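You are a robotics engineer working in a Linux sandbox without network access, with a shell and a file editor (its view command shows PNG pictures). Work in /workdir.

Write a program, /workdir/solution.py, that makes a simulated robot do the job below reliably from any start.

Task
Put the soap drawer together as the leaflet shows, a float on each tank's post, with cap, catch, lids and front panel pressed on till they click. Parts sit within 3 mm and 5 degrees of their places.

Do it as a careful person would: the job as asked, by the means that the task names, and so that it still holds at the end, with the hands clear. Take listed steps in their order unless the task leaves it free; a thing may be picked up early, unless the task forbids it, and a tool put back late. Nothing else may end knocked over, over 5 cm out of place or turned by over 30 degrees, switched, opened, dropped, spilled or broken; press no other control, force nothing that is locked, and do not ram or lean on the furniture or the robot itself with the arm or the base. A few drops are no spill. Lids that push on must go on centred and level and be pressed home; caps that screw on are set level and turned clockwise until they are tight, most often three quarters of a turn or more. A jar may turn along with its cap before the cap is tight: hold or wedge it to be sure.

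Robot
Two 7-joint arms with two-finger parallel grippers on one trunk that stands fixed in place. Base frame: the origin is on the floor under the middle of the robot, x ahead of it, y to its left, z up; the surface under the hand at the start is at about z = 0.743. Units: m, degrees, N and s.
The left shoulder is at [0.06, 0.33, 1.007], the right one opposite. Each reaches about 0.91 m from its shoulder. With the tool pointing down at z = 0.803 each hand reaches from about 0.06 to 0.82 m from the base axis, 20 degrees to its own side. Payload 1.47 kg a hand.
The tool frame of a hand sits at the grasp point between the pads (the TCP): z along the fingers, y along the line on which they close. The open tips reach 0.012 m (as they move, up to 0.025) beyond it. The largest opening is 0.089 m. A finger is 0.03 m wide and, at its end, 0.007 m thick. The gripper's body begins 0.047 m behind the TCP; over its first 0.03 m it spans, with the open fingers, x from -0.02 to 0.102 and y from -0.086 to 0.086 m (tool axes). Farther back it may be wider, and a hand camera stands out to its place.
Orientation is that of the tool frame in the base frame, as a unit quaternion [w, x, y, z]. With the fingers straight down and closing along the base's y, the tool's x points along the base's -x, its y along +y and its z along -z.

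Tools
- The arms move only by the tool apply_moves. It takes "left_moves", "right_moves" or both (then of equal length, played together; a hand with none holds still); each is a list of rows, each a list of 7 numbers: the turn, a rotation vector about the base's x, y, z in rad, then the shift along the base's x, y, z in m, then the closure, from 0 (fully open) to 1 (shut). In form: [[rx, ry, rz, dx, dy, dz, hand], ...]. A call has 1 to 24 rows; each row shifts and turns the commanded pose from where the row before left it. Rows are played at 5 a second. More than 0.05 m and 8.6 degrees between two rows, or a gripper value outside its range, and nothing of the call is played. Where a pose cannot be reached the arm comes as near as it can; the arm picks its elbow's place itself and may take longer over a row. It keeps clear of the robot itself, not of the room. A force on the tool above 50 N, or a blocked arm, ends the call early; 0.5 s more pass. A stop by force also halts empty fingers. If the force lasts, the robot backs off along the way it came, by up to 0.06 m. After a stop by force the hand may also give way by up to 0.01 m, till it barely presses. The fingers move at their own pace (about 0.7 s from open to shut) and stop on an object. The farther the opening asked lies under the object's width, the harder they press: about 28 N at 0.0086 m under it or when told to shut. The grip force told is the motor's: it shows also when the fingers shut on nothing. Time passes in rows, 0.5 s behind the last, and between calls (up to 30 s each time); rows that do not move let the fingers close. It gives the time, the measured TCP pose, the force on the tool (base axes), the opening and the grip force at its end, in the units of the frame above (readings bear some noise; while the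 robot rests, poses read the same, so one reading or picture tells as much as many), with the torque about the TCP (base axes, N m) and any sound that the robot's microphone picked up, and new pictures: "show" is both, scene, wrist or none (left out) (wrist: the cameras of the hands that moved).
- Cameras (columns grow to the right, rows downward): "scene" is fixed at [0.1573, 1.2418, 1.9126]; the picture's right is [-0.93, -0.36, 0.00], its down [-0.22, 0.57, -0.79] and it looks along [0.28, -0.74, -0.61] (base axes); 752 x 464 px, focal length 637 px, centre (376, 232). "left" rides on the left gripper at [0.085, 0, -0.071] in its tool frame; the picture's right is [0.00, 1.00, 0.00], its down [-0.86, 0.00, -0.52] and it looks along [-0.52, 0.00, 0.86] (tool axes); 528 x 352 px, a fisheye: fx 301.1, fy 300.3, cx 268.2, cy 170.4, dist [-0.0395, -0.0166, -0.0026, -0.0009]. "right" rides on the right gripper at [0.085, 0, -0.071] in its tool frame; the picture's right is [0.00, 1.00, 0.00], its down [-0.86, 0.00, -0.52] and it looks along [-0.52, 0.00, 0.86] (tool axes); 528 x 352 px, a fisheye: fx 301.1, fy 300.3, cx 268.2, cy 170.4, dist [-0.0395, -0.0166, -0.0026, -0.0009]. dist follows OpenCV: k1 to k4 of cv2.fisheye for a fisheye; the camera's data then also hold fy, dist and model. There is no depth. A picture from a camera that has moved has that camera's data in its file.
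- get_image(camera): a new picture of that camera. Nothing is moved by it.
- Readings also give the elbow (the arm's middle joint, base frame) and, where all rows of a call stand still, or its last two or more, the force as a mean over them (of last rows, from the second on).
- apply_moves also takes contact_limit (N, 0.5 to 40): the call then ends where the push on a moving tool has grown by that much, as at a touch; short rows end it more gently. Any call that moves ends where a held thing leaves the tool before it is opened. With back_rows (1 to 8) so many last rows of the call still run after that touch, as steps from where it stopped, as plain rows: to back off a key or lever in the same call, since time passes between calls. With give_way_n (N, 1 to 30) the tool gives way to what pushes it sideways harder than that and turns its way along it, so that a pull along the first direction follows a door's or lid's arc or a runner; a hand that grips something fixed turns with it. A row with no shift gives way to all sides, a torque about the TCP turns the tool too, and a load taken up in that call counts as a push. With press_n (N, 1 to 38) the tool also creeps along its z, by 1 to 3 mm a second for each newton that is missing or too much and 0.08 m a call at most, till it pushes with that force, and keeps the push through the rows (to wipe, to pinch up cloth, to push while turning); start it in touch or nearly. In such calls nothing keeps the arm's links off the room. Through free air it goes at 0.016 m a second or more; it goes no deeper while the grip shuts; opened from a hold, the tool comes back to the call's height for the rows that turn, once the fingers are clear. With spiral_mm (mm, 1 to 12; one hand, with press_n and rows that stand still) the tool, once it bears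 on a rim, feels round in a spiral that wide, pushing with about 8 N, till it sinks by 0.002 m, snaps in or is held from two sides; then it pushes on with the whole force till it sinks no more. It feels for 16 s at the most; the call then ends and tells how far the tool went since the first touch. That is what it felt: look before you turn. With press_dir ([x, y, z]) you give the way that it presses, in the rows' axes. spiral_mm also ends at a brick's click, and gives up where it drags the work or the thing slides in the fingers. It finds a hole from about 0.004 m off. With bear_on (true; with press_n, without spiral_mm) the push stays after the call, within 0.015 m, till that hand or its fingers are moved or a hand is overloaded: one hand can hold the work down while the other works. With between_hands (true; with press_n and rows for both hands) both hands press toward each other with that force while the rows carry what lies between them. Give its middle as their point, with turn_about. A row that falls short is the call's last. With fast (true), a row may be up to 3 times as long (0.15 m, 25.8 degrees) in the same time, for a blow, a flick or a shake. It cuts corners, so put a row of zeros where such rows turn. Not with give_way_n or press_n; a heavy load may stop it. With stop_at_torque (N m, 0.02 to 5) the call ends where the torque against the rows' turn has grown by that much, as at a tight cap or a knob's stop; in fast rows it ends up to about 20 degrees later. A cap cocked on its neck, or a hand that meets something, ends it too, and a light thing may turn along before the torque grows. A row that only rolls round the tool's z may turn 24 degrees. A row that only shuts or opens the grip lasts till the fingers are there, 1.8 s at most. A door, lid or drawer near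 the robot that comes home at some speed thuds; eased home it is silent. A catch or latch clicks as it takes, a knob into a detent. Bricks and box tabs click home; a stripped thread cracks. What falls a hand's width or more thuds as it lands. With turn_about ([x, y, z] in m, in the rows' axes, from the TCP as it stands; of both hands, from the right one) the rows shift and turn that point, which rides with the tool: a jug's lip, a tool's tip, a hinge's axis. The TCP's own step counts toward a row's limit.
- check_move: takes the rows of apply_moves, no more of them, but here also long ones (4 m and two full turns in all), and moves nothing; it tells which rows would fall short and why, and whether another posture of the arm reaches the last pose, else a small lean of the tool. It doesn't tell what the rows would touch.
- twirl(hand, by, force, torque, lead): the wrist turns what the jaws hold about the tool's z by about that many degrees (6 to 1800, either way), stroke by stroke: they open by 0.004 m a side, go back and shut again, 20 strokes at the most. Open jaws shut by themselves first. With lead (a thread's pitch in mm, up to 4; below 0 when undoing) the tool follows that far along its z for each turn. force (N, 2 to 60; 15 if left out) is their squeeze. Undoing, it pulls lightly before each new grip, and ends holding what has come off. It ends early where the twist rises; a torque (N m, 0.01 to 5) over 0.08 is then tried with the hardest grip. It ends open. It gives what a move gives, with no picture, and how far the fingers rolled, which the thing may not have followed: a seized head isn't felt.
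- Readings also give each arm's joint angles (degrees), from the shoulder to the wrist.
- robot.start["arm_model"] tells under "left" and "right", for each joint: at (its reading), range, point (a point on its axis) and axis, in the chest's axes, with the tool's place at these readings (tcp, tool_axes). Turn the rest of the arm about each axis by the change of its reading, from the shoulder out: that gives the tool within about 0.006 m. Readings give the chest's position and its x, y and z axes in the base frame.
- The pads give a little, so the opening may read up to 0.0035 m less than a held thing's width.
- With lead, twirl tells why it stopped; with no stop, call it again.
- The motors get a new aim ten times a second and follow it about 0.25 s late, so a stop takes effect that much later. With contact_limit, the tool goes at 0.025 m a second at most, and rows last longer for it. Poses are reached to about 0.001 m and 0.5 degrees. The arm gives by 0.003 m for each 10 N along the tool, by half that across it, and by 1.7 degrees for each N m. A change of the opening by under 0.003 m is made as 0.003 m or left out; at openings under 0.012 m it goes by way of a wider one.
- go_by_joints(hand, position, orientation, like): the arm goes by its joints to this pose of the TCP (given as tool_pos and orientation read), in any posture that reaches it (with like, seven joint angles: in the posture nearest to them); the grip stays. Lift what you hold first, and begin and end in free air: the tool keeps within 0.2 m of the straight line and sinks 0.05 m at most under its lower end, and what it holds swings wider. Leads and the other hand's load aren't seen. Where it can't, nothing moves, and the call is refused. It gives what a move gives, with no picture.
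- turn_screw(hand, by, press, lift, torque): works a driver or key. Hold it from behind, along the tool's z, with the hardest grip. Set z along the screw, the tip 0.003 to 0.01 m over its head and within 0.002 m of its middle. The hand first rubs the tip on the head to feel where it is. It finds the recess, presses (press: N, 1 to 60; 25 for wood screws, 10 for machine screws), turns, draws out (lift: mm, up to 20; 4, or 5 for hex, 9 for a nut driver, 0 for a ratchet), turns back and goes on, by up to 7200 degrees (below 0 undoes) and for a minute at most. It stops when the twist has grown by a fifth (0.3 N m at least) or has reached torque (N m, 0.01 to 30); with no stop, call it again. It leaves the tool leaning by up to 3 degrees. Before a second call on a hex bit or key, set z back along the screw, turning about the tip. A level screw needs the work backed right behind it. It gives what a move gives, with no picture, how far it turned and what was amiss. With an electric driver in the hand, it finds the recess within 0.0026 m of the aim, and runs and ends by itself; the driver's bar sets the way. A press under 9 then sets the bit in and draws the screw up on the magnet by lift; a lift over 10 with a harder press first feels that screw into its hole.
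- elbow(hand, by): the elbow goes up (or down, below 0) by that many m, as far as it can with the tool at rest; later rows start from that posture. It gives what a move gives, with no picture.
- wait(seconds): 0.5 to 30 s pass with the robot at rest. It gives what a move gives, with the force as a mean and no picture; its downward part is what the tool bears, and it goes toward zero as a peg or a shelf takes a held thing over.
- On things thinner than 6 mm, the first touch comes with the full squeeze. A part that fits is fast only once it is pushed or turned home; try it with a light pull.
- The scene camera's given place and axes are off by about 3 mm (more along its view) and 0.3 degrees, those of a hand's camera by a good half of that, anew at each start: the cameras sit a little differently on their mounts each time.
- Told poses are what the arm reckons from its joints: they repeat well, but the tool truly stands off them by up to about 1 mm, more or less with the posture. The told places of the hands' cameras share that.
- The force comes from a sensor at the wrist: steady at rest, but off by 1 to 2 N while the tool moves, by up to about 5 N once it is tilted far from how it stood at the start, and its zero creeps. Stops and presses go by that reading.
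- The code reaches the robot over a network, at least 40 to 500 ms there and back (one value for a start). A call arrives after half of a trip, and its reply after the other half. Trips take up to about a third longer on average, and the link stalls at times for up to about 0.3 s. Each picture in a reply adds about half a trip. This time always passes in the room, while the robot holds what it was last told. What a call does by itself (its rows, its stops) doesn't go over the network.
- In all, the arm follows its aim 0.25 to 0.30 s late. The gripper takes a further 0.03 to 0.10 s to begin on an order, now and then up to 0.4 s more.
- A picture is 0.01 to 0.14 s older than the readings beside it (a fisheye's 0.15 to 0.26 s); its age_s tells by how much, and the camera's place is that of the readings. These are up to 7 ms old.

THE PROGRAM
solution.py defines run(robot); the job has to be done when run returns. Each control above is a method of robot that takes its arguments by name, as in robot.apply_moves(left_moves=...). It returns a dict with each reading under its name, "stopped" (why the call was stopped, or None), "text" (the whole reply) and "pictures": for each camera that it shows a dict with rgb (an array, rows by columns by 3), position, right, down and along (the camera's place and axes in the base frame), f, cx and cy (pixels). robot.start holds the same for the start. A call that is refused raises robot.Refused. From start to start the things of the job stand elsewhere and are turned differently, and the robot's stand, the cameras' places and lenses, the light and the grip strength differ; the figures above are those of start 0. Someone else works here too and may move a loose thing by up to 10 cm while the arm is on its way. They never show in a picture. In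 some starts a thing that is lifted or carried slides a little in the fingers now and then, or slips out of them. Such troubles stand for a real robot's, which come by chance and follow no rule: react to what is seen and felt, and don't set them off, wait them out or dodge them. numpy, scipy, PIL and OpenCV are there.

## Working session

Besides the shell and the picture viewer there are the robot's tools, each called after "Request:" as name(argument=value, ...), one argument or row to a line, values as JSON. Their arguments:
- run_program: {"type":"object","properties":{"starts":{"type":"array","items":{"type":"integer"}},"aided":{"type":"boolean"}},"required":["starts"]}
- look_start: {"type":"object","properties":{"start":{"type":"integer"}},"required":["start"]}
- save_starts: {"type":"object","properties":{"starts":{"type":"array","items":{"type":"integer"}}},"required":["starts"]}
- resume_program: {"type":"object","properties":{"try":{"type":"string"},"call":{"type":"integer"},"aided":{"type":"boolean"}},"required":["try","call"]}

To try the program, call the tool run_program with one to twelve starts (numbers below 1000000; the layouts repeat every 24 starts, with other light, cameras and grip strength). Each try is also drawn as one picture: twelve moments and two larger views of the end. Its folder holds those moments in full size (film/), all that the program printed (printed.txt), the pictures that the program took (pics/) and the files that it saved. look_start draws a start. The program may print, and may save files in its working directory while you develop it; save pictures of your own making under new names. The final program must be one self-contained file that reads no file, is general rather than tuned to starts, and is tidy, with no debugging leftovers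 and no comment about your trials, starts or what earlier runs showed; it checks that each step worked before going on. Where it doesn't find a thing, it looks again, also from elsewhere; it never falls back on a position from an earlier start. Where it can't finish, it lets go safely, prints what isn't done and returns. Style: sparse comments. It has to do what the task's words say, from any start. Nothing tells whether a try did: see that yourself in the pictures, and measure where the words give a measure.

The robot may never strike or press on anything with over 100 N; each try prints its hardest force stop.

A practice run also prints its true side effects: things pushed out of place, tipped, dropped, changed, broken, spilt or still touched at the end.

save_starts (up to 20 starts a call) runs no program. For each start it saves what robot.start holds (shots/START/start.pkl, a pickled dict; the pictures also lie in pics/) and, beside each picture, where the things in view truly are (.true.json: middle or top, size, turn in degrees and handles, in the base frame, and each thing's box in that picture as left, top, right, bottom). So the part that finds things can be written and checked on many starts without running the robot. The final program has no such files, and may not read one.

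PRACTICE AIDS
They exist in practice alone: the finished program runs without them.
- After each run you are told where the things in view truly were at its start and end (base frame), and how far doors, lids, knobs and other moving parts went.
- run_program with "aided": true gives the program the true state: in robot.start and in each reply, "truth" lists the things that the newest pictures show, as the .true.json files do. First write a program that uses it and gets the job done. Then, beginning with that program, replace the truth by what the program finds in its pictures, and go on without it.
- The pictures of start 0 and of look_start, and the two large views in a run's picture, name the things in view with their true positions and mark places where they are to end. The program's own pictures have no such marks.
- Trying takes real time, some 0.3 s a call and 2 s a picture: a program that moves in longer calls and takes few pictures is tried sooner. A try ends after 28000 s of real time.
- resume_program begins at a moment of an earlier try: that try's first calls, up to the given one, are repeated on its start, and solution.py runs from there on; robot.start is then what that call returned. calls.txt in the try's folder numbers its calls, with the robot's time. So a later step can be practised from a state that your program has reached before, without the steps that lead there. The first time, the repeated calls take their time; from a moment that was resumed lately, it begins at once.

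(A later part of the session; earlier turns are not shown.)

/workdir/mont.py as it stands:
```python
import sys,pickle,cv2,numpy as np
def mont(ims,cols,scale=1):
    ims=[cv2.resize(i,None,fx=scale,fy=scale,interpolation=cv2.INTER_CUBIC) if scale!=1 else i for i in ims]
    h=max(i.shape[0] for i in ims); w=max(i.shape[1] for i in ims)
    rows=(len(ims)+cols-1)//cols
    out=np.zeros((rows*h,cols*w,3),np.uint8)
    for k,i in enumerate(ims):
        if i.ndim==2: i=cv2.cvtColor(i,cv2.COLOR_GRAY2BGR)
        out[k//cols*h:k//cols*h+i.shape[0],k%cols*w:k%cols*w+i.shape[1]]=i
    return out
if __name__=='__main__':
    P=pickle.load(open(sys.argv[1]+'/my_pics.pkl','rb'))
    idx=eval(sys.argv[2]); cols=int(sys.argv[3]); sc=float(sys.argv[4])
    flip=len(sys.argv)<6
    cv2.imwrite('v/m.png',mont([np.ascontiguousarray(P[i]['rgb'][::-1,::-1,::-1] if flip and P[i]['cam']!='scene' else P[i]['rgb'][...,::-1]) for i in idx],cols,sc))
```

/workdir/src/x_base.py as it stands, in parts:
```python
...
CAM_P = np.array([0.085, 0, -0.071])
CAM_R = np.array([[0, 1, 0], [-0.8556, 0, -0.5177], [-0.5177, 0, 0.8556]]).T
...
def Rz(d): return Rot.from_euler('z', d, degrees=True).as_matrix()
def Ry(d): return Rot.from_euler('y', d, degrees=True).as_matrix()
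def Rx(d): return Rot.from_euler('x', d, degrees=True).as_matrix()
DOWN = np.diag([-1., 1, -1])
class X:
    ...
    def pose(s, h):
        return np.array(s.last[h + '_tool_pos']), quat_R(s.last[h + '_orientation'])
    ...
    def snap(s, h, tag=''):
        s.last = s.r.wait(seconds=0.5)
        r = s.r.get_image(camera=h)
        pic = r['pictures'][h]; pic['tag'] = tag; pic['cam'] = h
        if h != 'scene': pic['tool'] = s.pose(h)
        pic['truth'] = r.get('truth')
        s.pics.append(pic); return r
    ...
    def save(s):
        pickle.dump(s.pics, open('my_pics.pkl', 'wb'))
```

View /workdir/v/m.png

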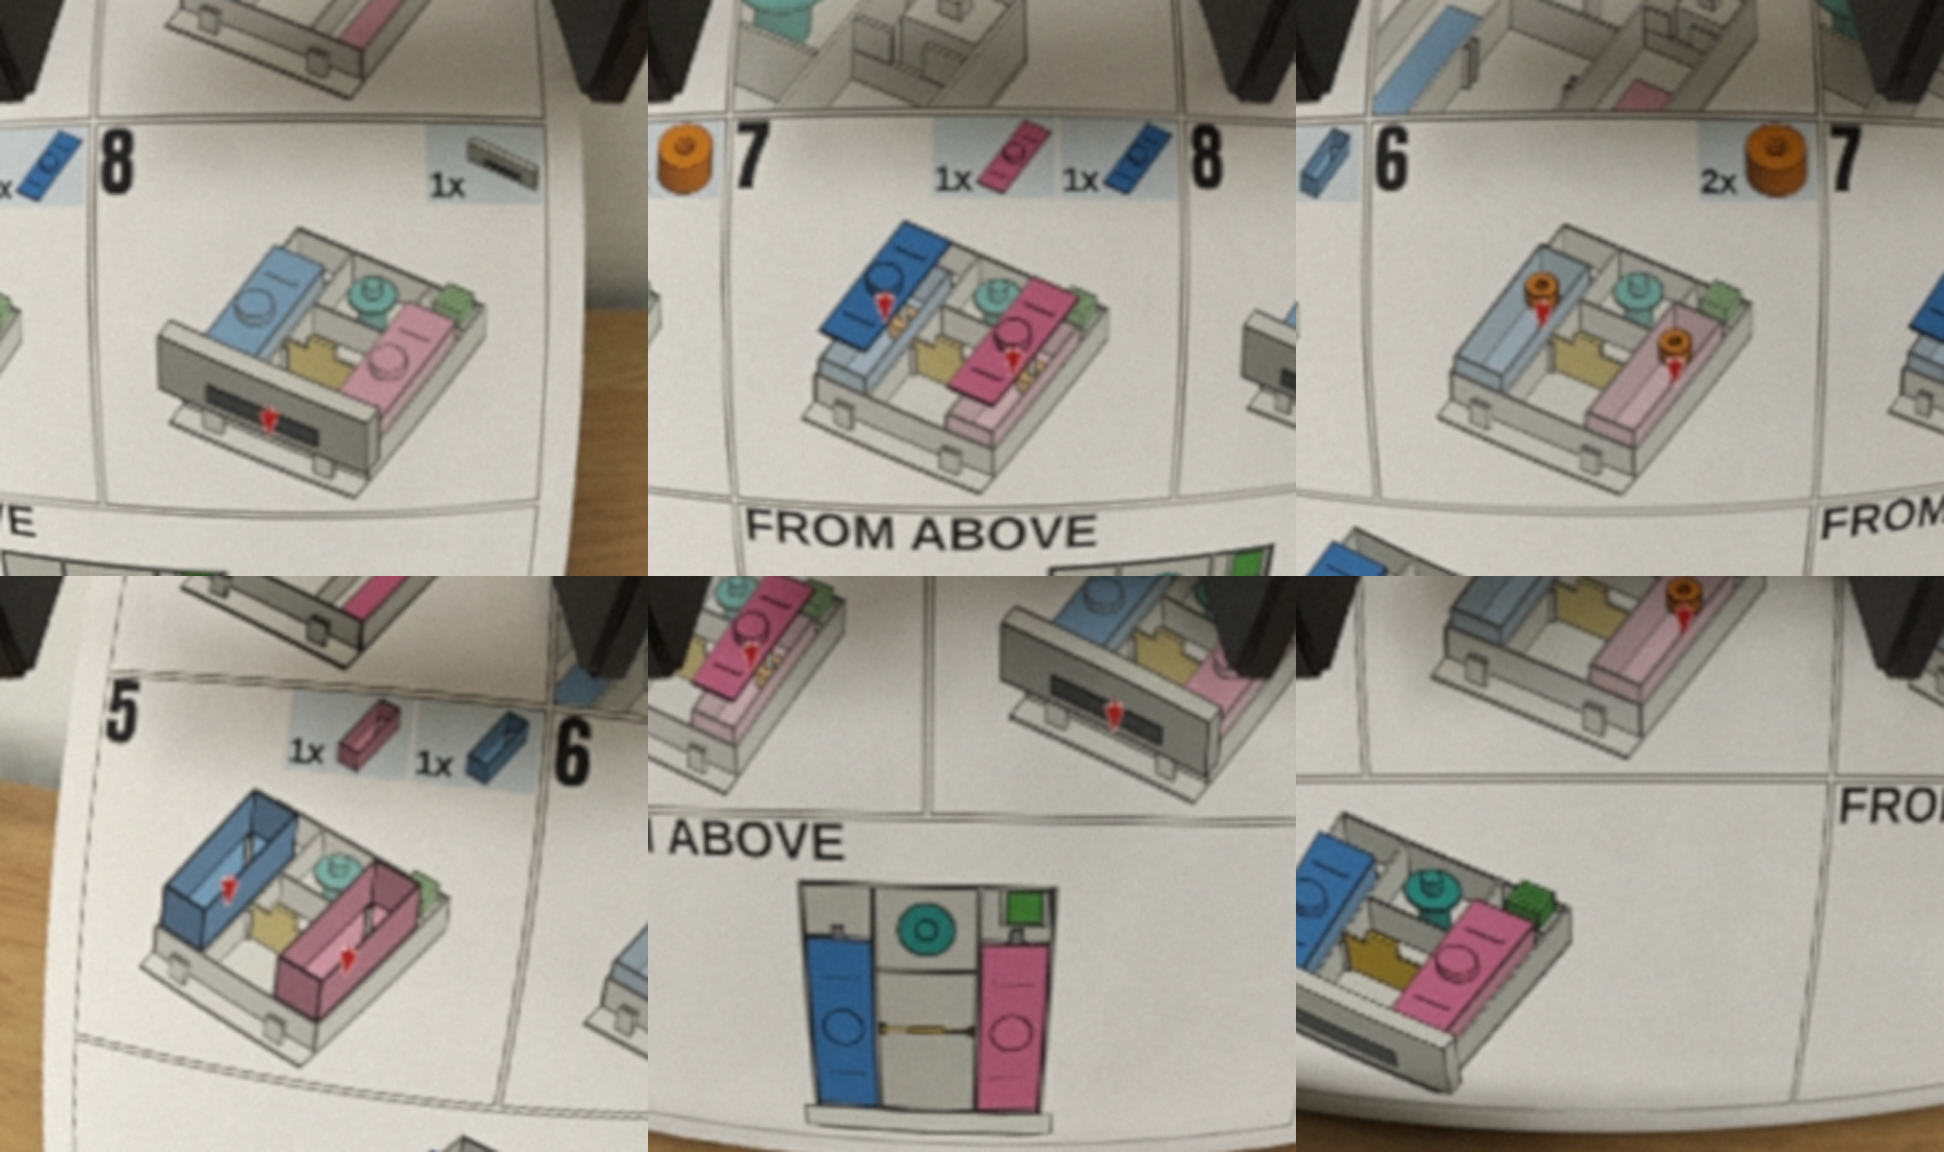

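View /workdir/v/m2.png

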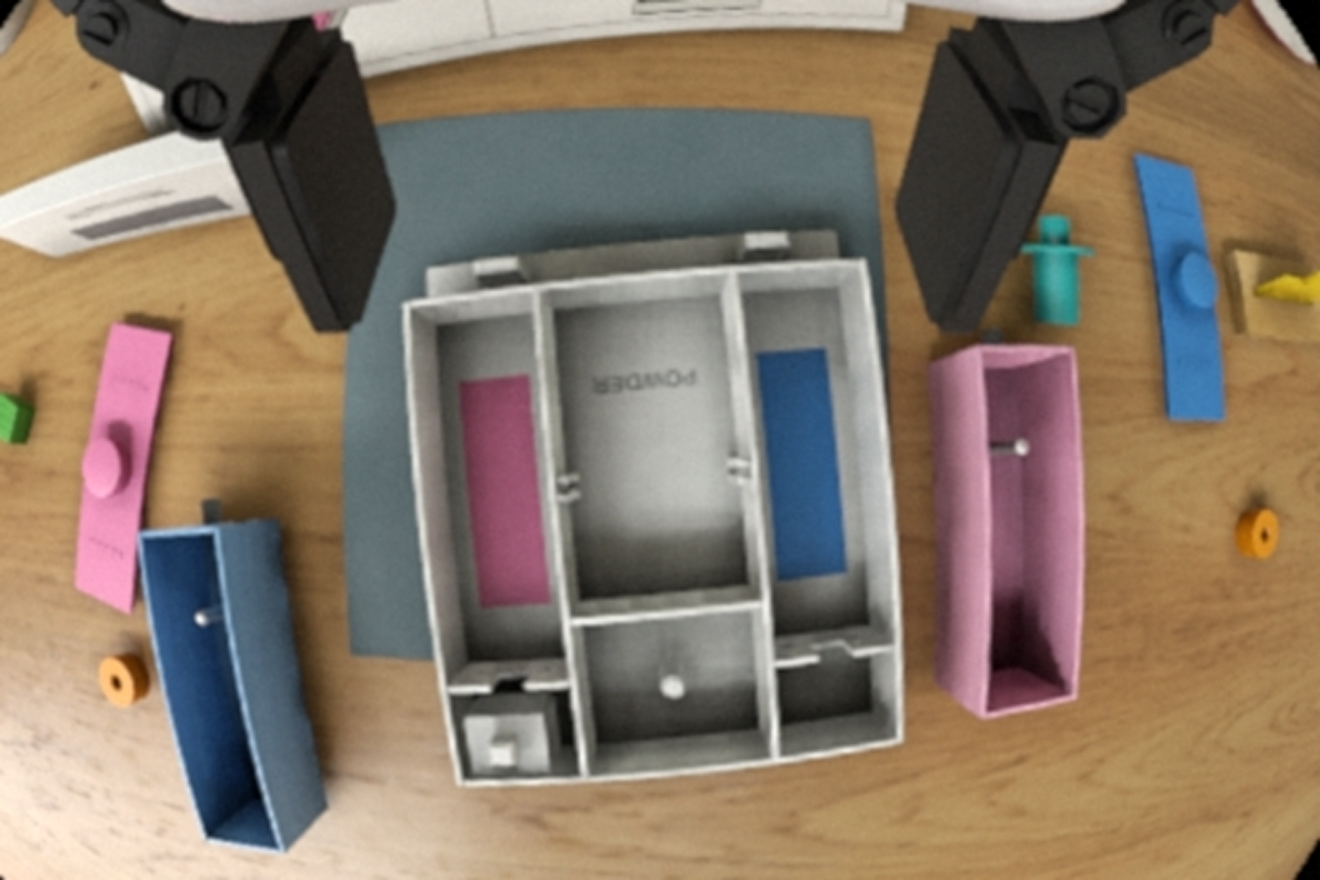

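```bash
cd /workdir; cat > src/x_kin.py <<'EOF'

SHOULDER = {'left': np.array([0.06, 0.33, 1.007]), 'right': np.array([0.06, -0.33, 1.007])}
def posture(h, p, R):
    """natural (elbow up) joints; vectorised"""
    p = np.asarray(p, float); z = R[..., 2]
    P = p - 0.2468 * z - SHOULDER[h]
    L1, L2 = np.hypot(0.293, 0.0525), np.hypot(0.3425, 0.0775)
    a1, a2 = np.arctan2(0.0525, 0.293), np.arctan2(0.0775, 0.3425)
    nrm = lambda v: v / np.maximum(np.linalg.norm(v, axis=-1, keepdims=True), 1e-9)
    dot = lambda a, b: (a * b).sum(-1)
    up = np.array([0, 0, 1.])
    u = nrm(P * [1, 1, 0]); u = nrm(u - z * dot(u, z)[..., None])
    for it in range(12):
        W = P - 0.076 * u
        d = np.linalg.norm(W, axis=-1); dc = np.clip(d, 0.1, L1 + L2 - 1e-6)
        rad = nrm(W * [1, 1, 0]); side = np.cross(up, rad)
        bend = np.arccos((dc ** 2 - L1 ** 2 - L2 ** 2) / (2 * L1 * L2))
        e1 = np.arcsin(W[..., 2] / d) + np.arctan2(L2 * np.sin(bend), L1 + L2 * np.cos(bend))
        e5 = e1 - bend - a2
        fore = rad * np.cos(e5)[..., None] + up * np.sin(e5)[..., None]
        ax6 = nrm(np.cross(fore, z) + 1e-6 * side)
        ax6 = ax6 * np.sign(dot(ax6, side))[..., None]
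        u = nrm(u + np.cross(z, ax6))
    j1 = np.arctan2(rad[..., 1], rad[..., 0]); j2 = np.pi / 2 - e1 - a1; j4 = bend + a1 + a2
    j5 = np.arctan2(dot(np.cross(side, ax6), fore), dot(side, ax6))
    j6 = np.arctan2(dot(np.cross(fore, z), ax6), dot(fore, z))
    j7 = np.arctan2(dot(np.cross(u, R[..., 0]), z), dot(u, R[..., 0]))
    m = -1 if h == 'left' else 1
    return np.degrees(np.stack([m * j1, j2, 0 * j2, j4, m * j5, j6, m * j7], -1)), d

def split(R):
    z = R[:, 2]; ax = np.cross([0, 0, -1.], z); s = np.linalg.norm(ax)
    t = ax / s * np.arctan2(s, -z[2]) if s > 1e-9 else np.zeros(3)
    Y = Rot.from_rotvec(-t).as_matrix() @ R @ DOWN
    return t, np.degrees(np.arctan2(Y[1, 0], Y[0, 0]))
def wrap(a): return (a + 180) % 360 - 180

class Y(X):
    def follow(s, h, ps, Rs, **kw):
        rows = []; p0, R0 = s.pose(h)
        for p, R in zip(ps, Rs):
            rows.append([*map(float, Rot.from_matrix(R @ R0.T).as_rotvec()), *map(float, p - p0), s.grip[h]]); p0, R0 = p, R
        for i in range(0, len(rows), 24):
            s.last = s.r.apply_moves(**{h + '_moves': rows[i:i + 24]}, **kw)
            if s.last['stopped']: print('STOP', s.last['stopped']); break
    def go(s, h, p, R, arc=0.):
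        p = np.array(p, float); p0, R0 = s.pose(h); t0, y0 = split(R0); t1, y1 = split(R); best = None
        for k in (0, -1, 1):
            dy = wrap(y1 - y0) + 360 * k
            n = int(np.ceil(max(1, (np.linalg.norm(p - p0) + 3.2 * arc) / 0.04, (abs(dy) + np.degrees(np.linalg.norm(t1 - t0))) / 8)))
            f = np.arange(n + 1) / n
            ps = p0 + f[:, None] * (p - p0); ps[:, 2] += arc * np.sin(np.pi * f)
            Rs = np.array([Rot.from_rotvec(t0 + a * (t1 - t0)).as_matrix() @ Rz(y0 + a * dy) @ DOWN for a in f])
            q, d = posture(h, ps, Rs); j7 = np.unwrap(q[:, 6], period=360); now = s.last[h + '_joint angles'][6]
            j7 += now + wrap(j7[0] - now) - j7[0]
            if best is None or abs(j7[-1]) < best[0]: best = abs(j7[-1]), ps, Rs, q[-1]
        s.follow(h, best[1][1:], best[2][1:])
        p1, R1 = s.pose(h)
        print('go', h, np.round(p, 3), 'err', np.round((p1 - p) * 1000, 1), round(np.degrees(Rot.from_matrix(R @ R1.T).magnitude()), 2), s.last[h + '_joint angles'], np.round(best[3]), 't', s.last['t'])
    def view(s, h, target, dist, yaw, pitch, tag='', roll=0, zmin=0, arc=0.02):
        R = Rz(yaw) @ Ry(-pitch) @ Rx(roll) @ DOWN
        while True:
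            p = np.array(target) - dist * (R @ CAM_R[:, 2]) - R @ CAM_P
            if min(p[2] - 0.03, (p + R @ CAM_P)[2] - 0.035) > zmin: break
            dist += 0.005
        q, d = posture(h, p, R)
        if d > 0.638 or d < 0.2 or abs(q[5]) < 10: print('skip', tag, yaw, pitch, d, q[5]); return
        s.go(h, p, R, arc); return s.snap(h, tag)
EOF
cat src/x_base.py src/x_kin.py > xlib.py; python3 -c "
from xlib import *
print(posture('left',[0.5,0.25,1.05],DOWN), '[7.3, -6.4, 2.9, 110.4, 0.1, 75.8, -169.6]')
print(posture('right',[0.42,-0.2,1.05],DOWN), '[21.7, -18.9, -1.6, 122.4, -0.5, 76.5, -159.8]')
print(posture('left',[0.814,0.209,0.879],Rz(6)@Ry(-15)@DOWN), '[11.0, 59.1, -2.0, 45.9, -2.4, 60.8, -163.2]')
"
cat xlib.py - > solution.py <<'EOF'

def run(robot):
    x = Y(robot)
    T = {}
    for t in robot.start['truth']['things'] if isinstance(robot.start['truth'], dict) else robot.start['truth']:
        T.setdefault(t['name'], []).append(t)
    z0 = 0.736
    def around(h, name, views, dist=0.15, zmin=z0 + 0.075, off=(0, 0, 0), k=0):
        t = T[name][k]; c = np.array(t['centre']) + Rz(t['yaw']) @ np.array(off)
        for yaw, pitch in views:
            x.view(h, c, dist, yaw, pitch, name, zmin=zmin)
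    around('left', 'soap drawer', [(-20, 0), (30, 0), (90, -10), (180, -10), (180, -31), (270, -10)], 0.24)
    x.snap('scene')
    around('left', 'soap drawer', [(187, -31), (97, 0), (7, 20)], 0.15, off=(0, -0.1, 0))
    x.snap('scene')
    around('left', 'blue detergent tank', [(6, -10), (96, -31), (96, 10), (186, -31), (186, 10), (276, 0)], 0.18)
    around('left', 'pink tank lid', [(280, 10), (190, -31), (100, 20), (10, 20)], 0.16)
    x.snap('scene')
    around('left', 'drawer front panel', [(11, 35), (11, 10), (60, 10)], 0.2)
    around('left', 'release catch', [(60, 15), (150, 15), (150, -31), (240, 15), (330, 15)], 0.12, zmin=z0 + 0.04)
    x.go('left', [0.5, 0.35, 0.95], Rz(200) @ DOWN)
    k = int(T['tank float'][1]['centre'][1] > 0)
    around('left', 'tank float', [(240, -31), (270, 15), (320, 0)], 0.12, zmin=z0 + 0.04, k=k)
    x.go('left', [0.35, 0.6, 1.05], Rz(270) @ DOWN, 0.05)
    x.go('right', [0.45, -0.3, 1.0], Rz(-60) @ DOWN)
    around('right', 'soap drawer', [(7, 10), (-60, 0), (97, 10), (60, 0)], 0.15, off=(0.03, 0.08, 0))
    x.snap('scene')
    around('right', 'soap drawer', [(97, 0), (187, -31), (7, 0)], 0.15, off=(0, -0.01, 0))
    around('right', 'siphon cap', [(-10, 10), (-10, 35), (-40, 25)], 0.14, zmin=z0 + 0.07)
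    x.snap('scene')
    around('right', 'powder flap', [(-13, 35), (-13, 20), (-50, 30), (40, 30)], 0.16)
    x.snap('scene')
    x.save()
EOF
```

```text
(array([  10.30484647,   -6.28118693,   -0.        ,  110.20361668,
         -0.        ,   76.07757025, -169.69515353]), np.float64(0.4709390337230568)) [7.3, -6.4, 2.9, 110.4, 0.1, 75.8, -169.6]
(array([  19.85521437,  -18.73215561,   -0.        ,  122.22294703,
          0.        ,   76.50920857, -160.14478563]), np.float64(0.4219971042609486)) [21.7, -18.9, -1.6, 122.4, -0.5, 76.5, -159.8]
(array([  10.22165695,   58.76456523,    0.        ,   46.49211814,
         -4.76986169,   60.40052988, -161.94333587]), np.float64(0.6352268338300467)) [11.0, 59.1, -2.0, 45.9, -2.4, 60.8, -163.2]
```

Request:
run_program(
  starts=[14],
  aided=true,
)

```text
start 14: the program ran to its end; ended at 239 s after 143 calls; force stops 0; side effects: none; picture: runs/004_start14/film.png
truly, at the start (base frame, m): soap drawer middle [0.657, 0.019, 0.763], turned -83.0 degrees; blue detergent tank middle [0.552, 0.199, 0.765], turned -84.0 degrees; tank float middle [0.453, 0.283, 0.745], turned 71.0 degrees; pink softener tank middle [0.569, -0.173, 0.765], turned -102.0 degrees; tank float middle [0.71, -0.358, 0.745], turned 108.0 degrees; powder flap middle [0.835, -0.313, 0.77], turned -103.0 degrees; blue tank lid middle [0.628, -0.283, 0.747], turned -63.0 degrees; pink tank lid middle [0.602, 0.286, 0.747], turned -80.0 degrees; siphon cap middle [0.794, -0.202, 0.762], turned 95.0 degrees; release catch middle [0.616, 0.397, 0.746], turned 150.0 degrees; drawer front panel middle [0.755, 0.347, 0.746], turned -79.0 degrees
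truly, at the end (base frame, m): soap drawer middle [0.657, 0.019, 0.763], turned -83.0 degrees; blue detergent tank middle [0.552, 0.199, 0.765], turned -84.0 degrees; tank float middle [0.453, 0.283, 0.745], turned 71.0 degrees; pink softener tank middle [0.569, -0.173, 0.765], turned -102.0 degrees; tank float middle [0.71, -0.358, 0.745], turned 108.0 degrees; powder flap middle [0.835, -0.313, 0.77], turned -103.0 degrees; blue tank lid middle [0.628, -0.283, 0.747], turned -63.0 degrees; pink tank lid middle [0.602, 0.286, 0.747], turned -80.0 degrees; siphon cap middle [0.794, -0.202, 0.762], turned 95.0 degrees; release catch middle [0.616, 0.397, 0.746], turned 150.0 degrees; drawer front panel middle [0.755, 0.347, 0.746], turned -79.0 degrees; slotted rest middle [0.833, -0.313, 0.744], turned -103.0 degrees; trinket dish middle [1.064, -0.488, 0.748], turned -95.0 degrees; leaflet middle [0.976, -0.013, 0.869], turned -80.0 degrees
1.5, 40.1, 126.9] [ 24.   2.   0. 147. -52.  40. 127.] t 149.8
go left [0.453 0.298 0.809] err [ 0.   0.3 -0.2] 0.17 [27.5, 3.7, -28.3, 142.8, 28.0, 37.7, 66.3] [ -1.   3.   0. 143.  26.  37.  68.] t 154.1
go left [0.457 0.28  0.807] err [ 0.2 -0.   0.2] 0.38 [32.3, 3.8, -24.7, 143.0, 2.2, 33.5, 146.0] [  7.   3.   0. 143.  -0.  33. 147.] t 158.1
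go left [0.35 0.6  1.05] err [ 0.3 -1.  -0.2] 0.36 [26.4, -32.3, -54.1, 118.4, -25.7, 82.9, 70.4] [-43. -16.  -0. 120.  -0.  76.  47.] t 163.4
go right [ 0.45 -0.3   1.  ] err [-1.3  0.8  0.1] 0.41 [23.4, -17.3, -16.7, 128.4, -5.6, 68.3, -110.2] [   4.  -16.   -0.  128.    0.   68. -116.] t 172.7
go right [ 0.718 -0.004  0.843] err [-0.2  0.4 -0. ] 0.36 [29.3, 56.3, -3.9, 54.9, 0.0, 59.8, -159.6] [  27.   56.    0.   56.   -4.   59. -158.] t 176.1
skip soap drawer -60 0 0.6839389448782032 84.00367035505023
skip soap drawer 97 10 0.6654617680307201 81.40965630917701
skip soap drawer 60 0 0.6797333712000624 84.04623378741361
go right [0.648 0.012 0.842] err [-0.7  1.2  0.9] 0.36 [54.2, 58.5, -45.1, 61.8, 39.1, 73.2, 96.6] [ 30.  50.   0.  63.   0.  67. 113.] t 187.7
go right [0.612 0.013 0.843] err [-0.   0.4 -0.2] 0.24 [72.0, 37.5, -39.9, 109.7, 20.6, 14.7, 17.9] [ 32.  29.   0. 108. -43.  19.  63.] t 193.4
go right [0.642 0.017 0.842] err [ 0.3 -1.1 -0.1] 0.16 [26.8, 49.7, 6.6, 64.5, -5.6, 66.1, -153.7] [  31.   49.    0.   65.   -0.   66. -156.] t 201.8
go right [ 0.775 -0.199  0.839] err [-0.3 -0.9 -0.4] 0.17 [11.7, 53.9, -0.6, 60.0, -3.8, 57.0, -156.6] [  11.   54.    0.   60.   -4.   57. -157.] t 205.9
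go right [ 0.713 -0.188  0.837] err [ 0.1 -0.1  0.2] 0.39 [32.8, 34.3, -22.3, 108.5, -21.3, 7.9, -132.3] [  12.   33.    0.  105.  -53.   15. -110.] t 209.1
go right [ 0.758 -0.172  0.837] err [-0.5  0.5  0.1] 0.4 [31.8, 49.8, -20.6, 74.2, -8.5, 45.3, -114.4] [  18.   48.    0.   73.  -29.   48. -105.] t 212.8
go right [ 0.764 -0.297  0.841] err [-0.1  0.2 -0.1] 0.48 [15.3, 38.2, -14.1, 100.0, -14.3, 10.0, -146.9] [   2.   38.    0.   98.  -40.   13. -129.] t 217.8
go right [ 0.804 -0.306  0.842] err [0.4 0.8 1. ] 0.34 [4.2, 49.4, -1.6, 71.3, -6.6, 40.0, -159.6] [   3.   50.    0.   71.   -8.   40. -159.] t 220.7
go right [ 0.798 -0.269  0.843] err [ 0.1 -0.4  0.2] 0.12 [24.5, 55.0, -22.8, 65.9, -10.9, 47.5, -110.3] [  11.   53.    0.   65.  -34.   52. -100.] t 224.4
go right [ 0.791 -0.35   0.843] err [-1.1  0.9  0.3] 0.09 [17.3, 52.7, -36.6, 75.0, 66.2, 53.2, 98.5] [ -6.  47.   0.  77.  34.  39. 110.] t 235.7
```

```bash
cd /workdir; head -40 runs/004_start14/printed.txt | cut -c1-200; python3 - <<'EOF'
import pickle
P=pickle.load(open('runs/004_start14/my_pics.pkl','rb'))
print([(i,p['tag'][:12] or 'scene') for i,p in enumerate(P)])
EOF
python3 mont.py runs/004_start14 "[i for i,p in enumerate(P) if p['tag']=='soap drawer'][:12]" 3 1.25
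```

```text
go left [0.62  0.032 0.897] err [ 1.1 -0.   1. ] 0.19 [34.4, 36.3, -9.0, 77.9, 5.9, 66.3, -175.5] [  28.   36.    0.   78.   -0.   66. -172.] t 2.3
go left [ 0.623 -0.001  0.897] err [ 0.4  0.1 -0.8] 0.26 [40.0, 41.5, -15.0, 70.5, 10.7, 69.5, -124.9] [  30.   40.    0.   71.    0.   69. -120.] t 6.0
go left [0.657 0.004 0.902] err [0.1 0.5 0.9] 0.1 [39.0, 44.5, -21.6, 67.0, 26.0, 68.4, -75.4] [ 26.  43.   0.  68.  10.  66. -68.] t 10.1
go left [0.672 0.019 0.902] err [-0.2  0.5  0.4] 0.38 [55.5, 48.2, -43.8, 71.6, 30.5, 63.1, 13.0] [28. 40.  0. 73. -6. 58. 31.] t 15.2
go left [0.621 0.019 0.898] err [ 0.3 -0.  -0.7] 0.28 [81.8, 36.8, -54.8, 109.1, 25.1, 23.7, 19.1] [ 31.  23.   0. 108. -37.  27.  61.] t 18.2
go left [0.657 0.034 0.902] err [-0.5  1.3 -0.8] 0.29 [53.4, 61.3, -56.6, 51.6, 37.4, 87.6, 103.3] [ 29.  50.   0.  52.  -9.  82. 121.] t 23.7
go left [0.522 0.002 0.843] err [ 0.7 -0.6 -0.2] 0.73 [101.2, 38.5, -61.6, 124.1, 23.9, 18.6, 35.9] [ 39.  19.   0. 121. -53.  28.  91.] t 30.5
go left [0.558 0.001 0.842] err [0.6 0.1 0.7] 0.18 [55.2, 34.8, -27.0, 93.8, 18.4, 55.7, -60.9] [ 33.  32.   0.  94.   0.  54. -50.] t 36.0
go left [0.518 0.002 0.841] err [-0.4  0.4  0.6] 0.23 [61.6, 20.9, -23.7, 119.3, -13.4, 28.3, -121.5] [  39.   20.    0.  118.  -28.   31. -111.] t 41.1
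go left [0.558 0.2   0.848] err [ 0.4 -0.9  0.7] 0.54 [30.8, 24.3, -19.9, 105.0, 13.1, 61.9, -169.4] [  13.   23.    0.  105.    4.   61. -163.] t 46.2
go left [0.548 0.235 0.845] err [ 0.9  0.9 -0.2] 0.5 [24.8, 16.7, -26.2, 122.3, 51.3, 52.9, -120.2] [   1.   14.    0.  124.   44.   47. -116.] t 51.7
go left [0.554 0.177 0.845] err [ 0.6 -1.1 -0.2] 0.53 [50.6, 23.8, -32.8, 111.1, 4.2, 52.5, -67.0] [ 21.  21.   0. 111. -11.  54. -57.] t 55.4
go left [0.516 0.195 0.845] err [-0.3 -0.1  0.4] 0.51 [89.0, 10.3, -75.1, 147.0, -42.9, 1.6, 65.4] [ 13.   4.   0. 143. -68.  10.  85.] t 60.8
go left [0.574 0.201 0.845] err [-0.2 -0.4 -0.3] 0.18 [42.8, 31.2, -35.7, 100.2, 22.4, 65.6, 4.2] [ 13.  26.   0. 101.   4.  62.  17.] t 64.5
go left [0.551 0.207 0.848] err [-0.3 -0.6 -0. ] 0.23 [67.3, 27.4, -57.5, 116.8, 29.4, 51.6, 89.8] [ 14.  16.   0. 118.   0.  46. 110.] t 69.4
go left [0.596 0.321 0.842] err [ 0.4 -0.6 -0.3] 0.38 [42.6, 30.8, -50.9, 110.2, 41.6, 56.3, 70.1] [ -2.  20.   0. 113.  14.  46.  88.] t 72.8
skip pink tank lid 190 -31 0.3235214250873013 -9.123996740444104
go left [0.612 0.227 0.841] err [-0.  -1.  -0.5] 0.24 [38.5, 35.1, -26.5, 94.1, -3.7, 62.7, -62.8] [ 17.  32.   0.  94. -20.  65. -53.] t 81.3
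go left [0.543 0.276 0.841] err [-0.9  0.3 -0.5] 0.4 [23.1, 6.0, -16.5, 140.6, -16.1, 15.2, -148.4] [   6.    6.    0.  140.  -21.   16. -145.] t 86.6
go left [0.63  0.323 0.842] err [0.4 0.9 0.6] 0.2 [56.2, 30.8, -47.6, 125.0, 78.3, 5.7, 133.5] [ 12.  21.   0. 129.  78. -13. 136.] t 100.9
go left [0.72  0.34  0.841] err [ 2.6 -1.2  0.2] 0.2 [-7.2, 38.2, 8.8, 87.3, -10.3, 45.4, -162.8] [  -0.   37.    0.   88.   -3.   45. -168.] t 114.5
go left [0.737 0.316 0.841] err [-0.3 -0.3 -0.6] 0.2 [5.6, 45.1, -2.6, 73.8, -8.5, 57.0, -112.1] [   4.   45.    0.   74.  -11.   57. -111.] t 118.4
go left [0.61  0.387 0.807] err [-0.2  0.2 -0. ] 0.39 [4.2, 24.1, -7.5, 116.3, -17.6, 33.1, -107.9] [  -3.   24.    0.  116.  -23.   34. -104.] t 122.0
go left [0.626 0.391 0.807] err [ 0.3 -0.6  1. ] 0.35 [11.7, 40.8, -19.2, 86.7, 3.9, 66.9, -36.4] [ -3.  39.   0.  87.  -9.  67. -29.] t 127.1
go left [0.585 0.415 0.806] err [-0.1  0.2 -0.2] 0.25 [-16.4, 18.6, 5.2, 128.1, 63.7, 20.8, -100.0] [ -11.   18.    0.  128.   66.   22. -101.] t 130.6
go left [0.622 0.407 0.807] err [ 0.7  0.6 -0. ] 0.26 [6.0, 39.2, -22.8, 90.4, 27.2, 66.3, 32.6] [-12.  37.   0.  92.  13.  62.  41.] t 136.0
go left [0.606 0.403 0.807] err [-0.3  0.3 -0.5] 0.21 [24.3, 27.3, -35.4, 118.0, 45.5, 34.9, 106.9] [ -9.  22.   0. 120.  21.  27. 123.] t 141.1
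go left [0.5  0.35 0.95] err [0.  0.  1.2] 0.27 [30.0, -5.4, -31.7, 124.8, -3.5, 59.8, 20.0] [ -3.  -4.  -0. 125.  -0.  60.  17.] t 147.2
go left [0.435 0.252 0.81 ] err [-0.5 -0.8 -0.7] 0.2 [34.8, 1.8, -10.9, 147.1, -51.5, 40.1, 126.9] [ 24.   2.   0. 147. -52.  40. 127.] t 149.8
go left [0.453 0.298 0.809] err [ 0.   0.3 -0.2] 0.17 [27.5, 3.7, -28.3, 142.8, 28.0, 37.7, 66.3] [ -1.   3.   0. 143.  26.  37.  68.] t 154.1
go left [0.457 0.28  0.807] err [ 0.2 -0.   0.2] 0.38 [32.3, 3.8, -24.7, 143.0, 2.2, 33.5, 146.0] [  7.   3.   0. 143.  -0.  33. 147.] t 158.1
go left [0.35 0.6  1.05] err [ 0.3 -1.  -0.2] 0.36 [26.4, -32.3, -54.1, 118.4, -25.7, 82.9, 70.4] [-43. -16.  -0. 120.  -0.  76.  47.] t 163.4
go right [ 0.45 -0.3   1.  ] err [-1.3  0.8  0.1] 0.41 [23.4, -17.3, -16.7, 128.4, -5.6, 68.3, -110.2] [   4.  -16.   -0.  128.    0.   68. -116.] t 172.7
go right [ 0.718 -0.004  0.843] err [-0.2  0.4 -0. ] 0.36 [29.3, 56.3, -3.9, 54.9, 0.0, 59.8, -159.6] [  27.   56.    0.   56.   -4.   59. -158.] t 176.1
skip soap drawer -60 0 0.6839389448782032 84.00367035505023
skip soap drawer 97 10 0.6654617680307201 81.40965630917701
skip soap drawer 60 0 0.6797333712000624 84.04623378741361
go right [0.648 0.012 0.842] err [-0.7  1.2  0.9] 0.36 [54.2, 58.5, -45.1, 61.8, 39.1, 73.2, 96.6] [ 30.  50.   0.  63.   0.  67. 113.] t 187.7
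go right [0.612 0.013 0.843] err [-0.   0.4 -0.2] 0.24 [72.0, 37.5, -39.9, 109.7, 20.6, 14.7, 17.9] [ 32.  29.   0. 108. -43.  19.  63.] t 193.4
go right [0.642 0.017 0.842] err [ 0.3 -1.1 -0.1] 0.16 [26.8, 49.7, 6.6, 64.5, -5.6, 66.1, -153.7] [  31.   49.    0.   65.   -0.   66. -156.] t 201.8
[(0, 'soap drawer'), (1, 'soap drawer'), (2, 'soap drawer'), (3, 'soap drawer'), (4, 'soap drawer'), (5, 'soap drawer'), (6, 'scene'), (7, 'soap drawer'), (8, 'soap drawer'), (9, 'soap drawer'), (10, 'scene'), (11, 'blue deterge'), (12, 'blue deterge'), (13, 'blue deterge'), (14, 'blue deterge'), (15, 'blue deterge'), (16, 'blue deterge'), (17, 'pink tank li'), (18, 'pink tank li'), (19, 'pink tank li'), (20, 'scene'), (21, 'drawer front'), (22, 'drawer front'), (23, 'drawer front'), (24, 'release catc'), (25, 'release catc'), (26, 'release catc'), (27, 'release catc'), (28, 'release catc'), (29, 'tank float'), (30, 'tank float'), (31, 'tank float'), (32, 'soap drawer'), (33, 'scene'), (34, 'soap drawer'), (35, 'soap drawer'), (36, 'soap drawer'), (37, 'siphon cap'), (38, 'siphon cap'), (39, 'siphon cap'), (40, 'scene'), (41, 'powder flap'), (42, 'powder flap'), (43, 'powder flap'), (44, 'powder flap'), (45, 'scene')]
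```

View /workdir/v/m.png

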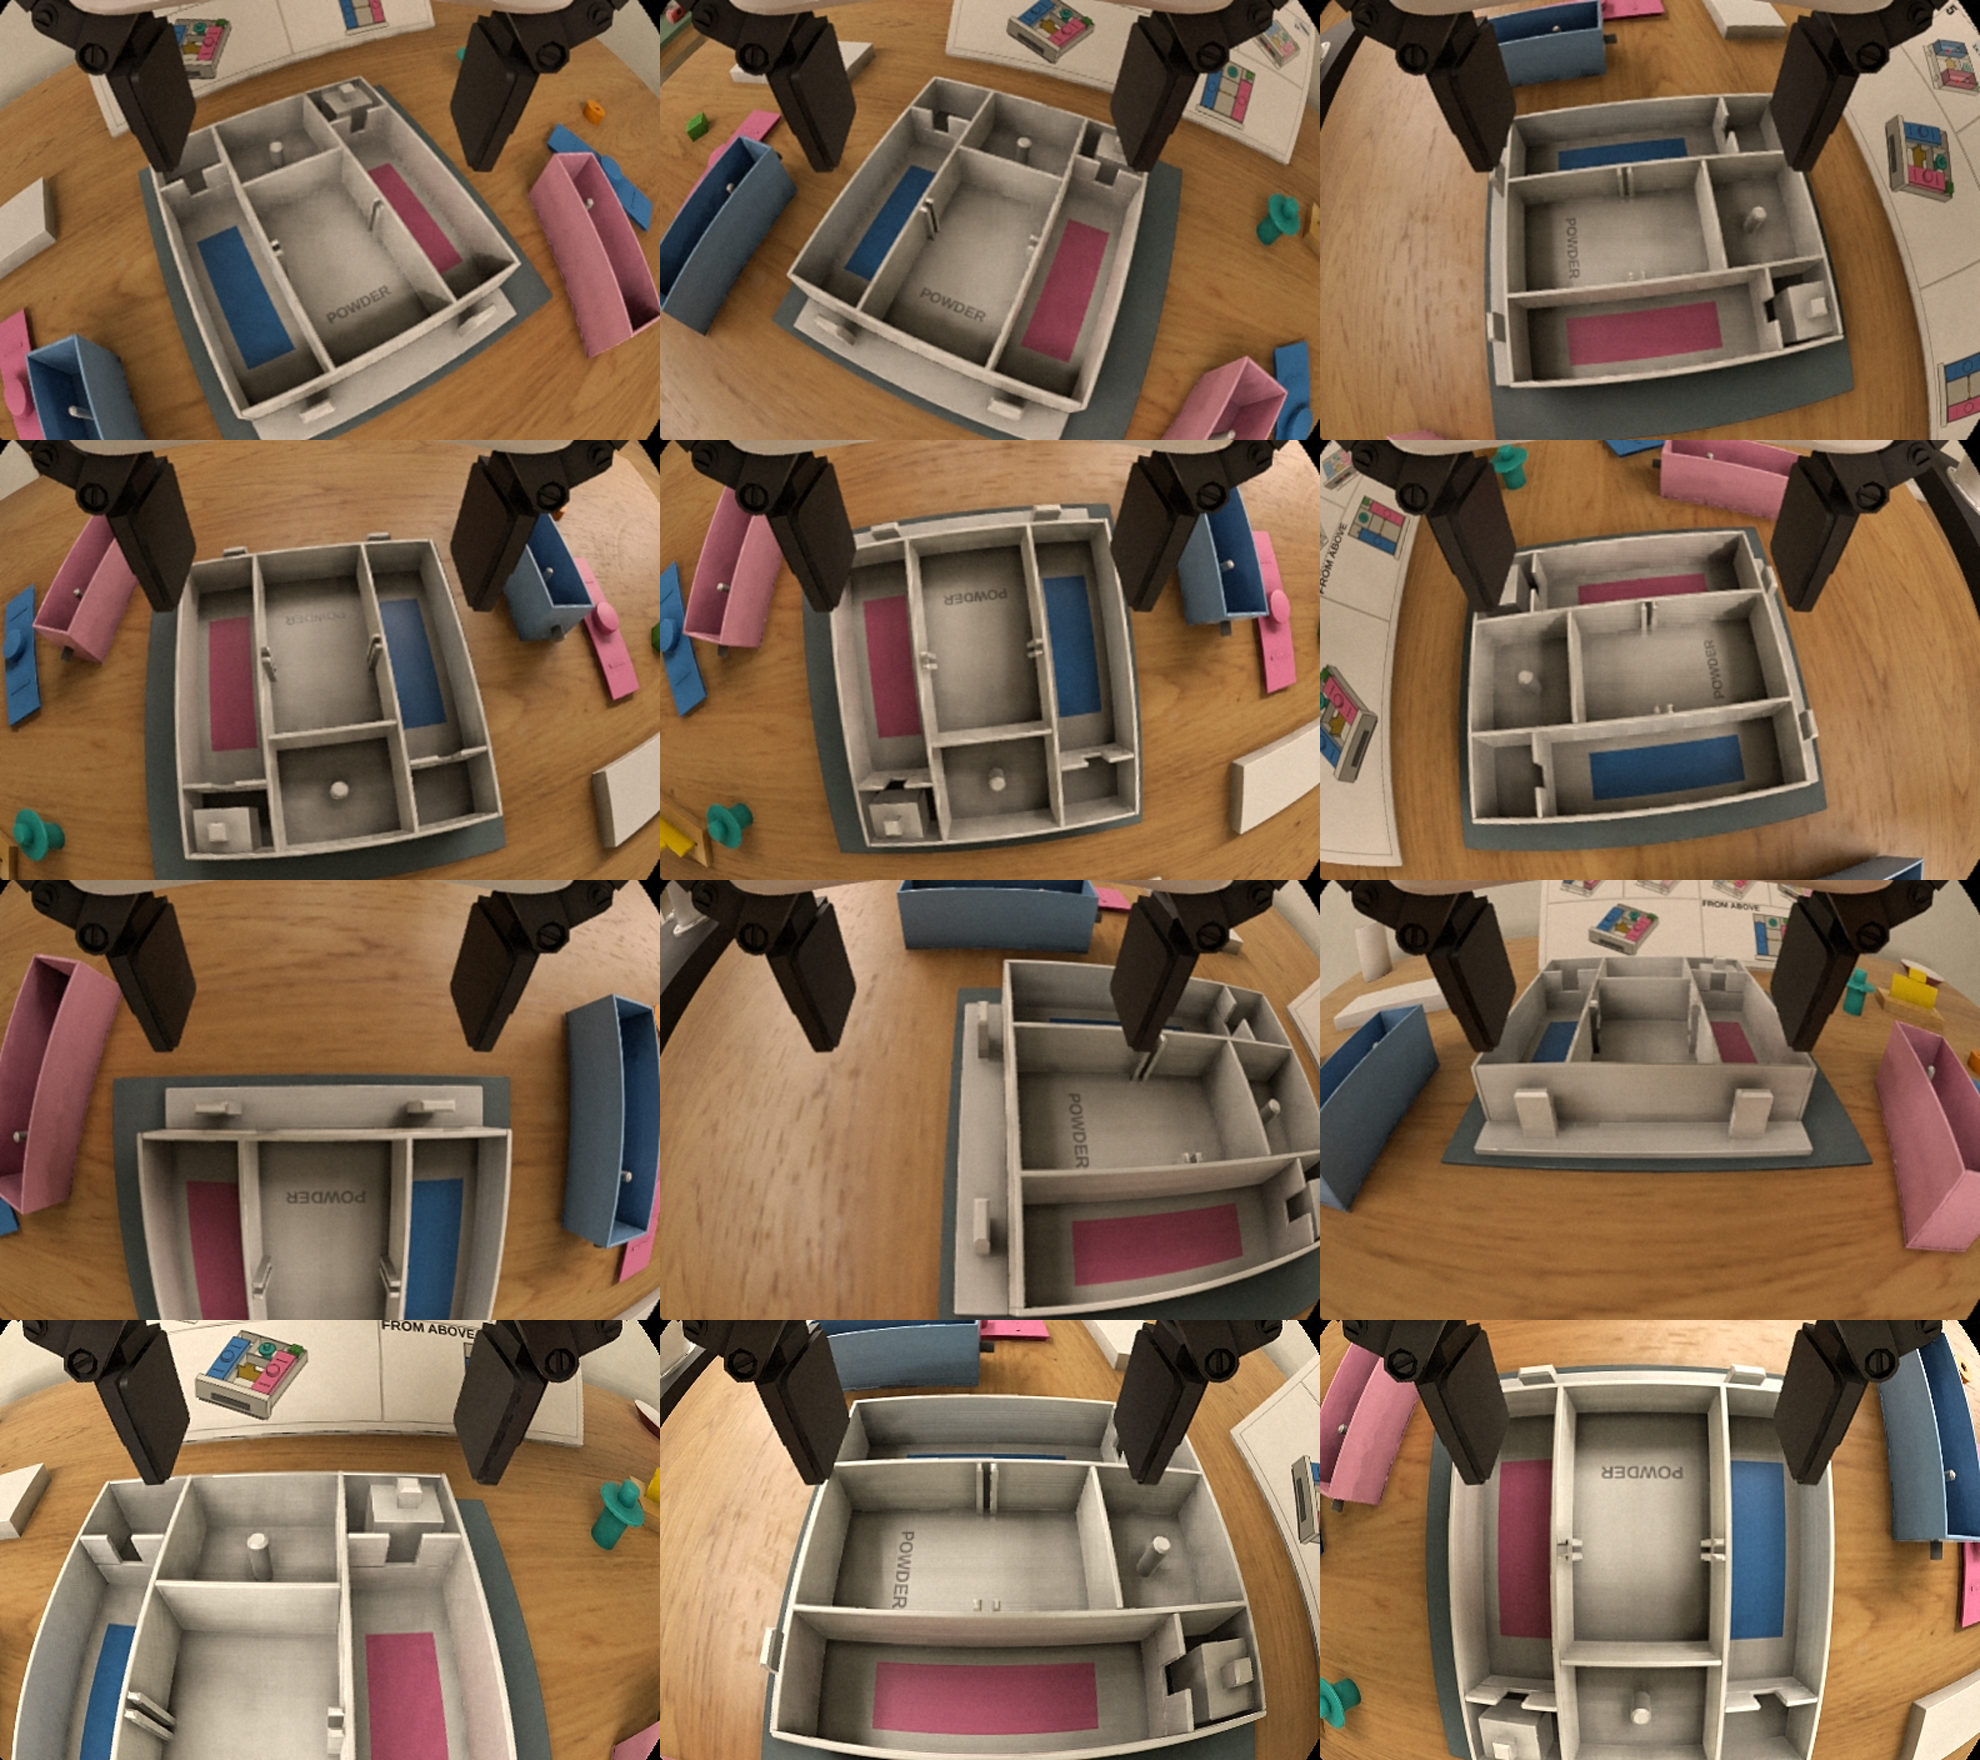

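```bash
cd /workdir; python3 mont.py runs/004_start14 "[12,14,15,18,19,21,24,26,29,38,41,43]" 3 1.25; python3 mont.py runs/004_start14 "[10,20,40,45]" 2 1.2; mv v/m.png v/m2.png;  python3 mont.py runs/004_start14 "[12,14,15,18,19,21,24,26,29,38,41,43]" 3 1.25
```

```text
(no output)
```

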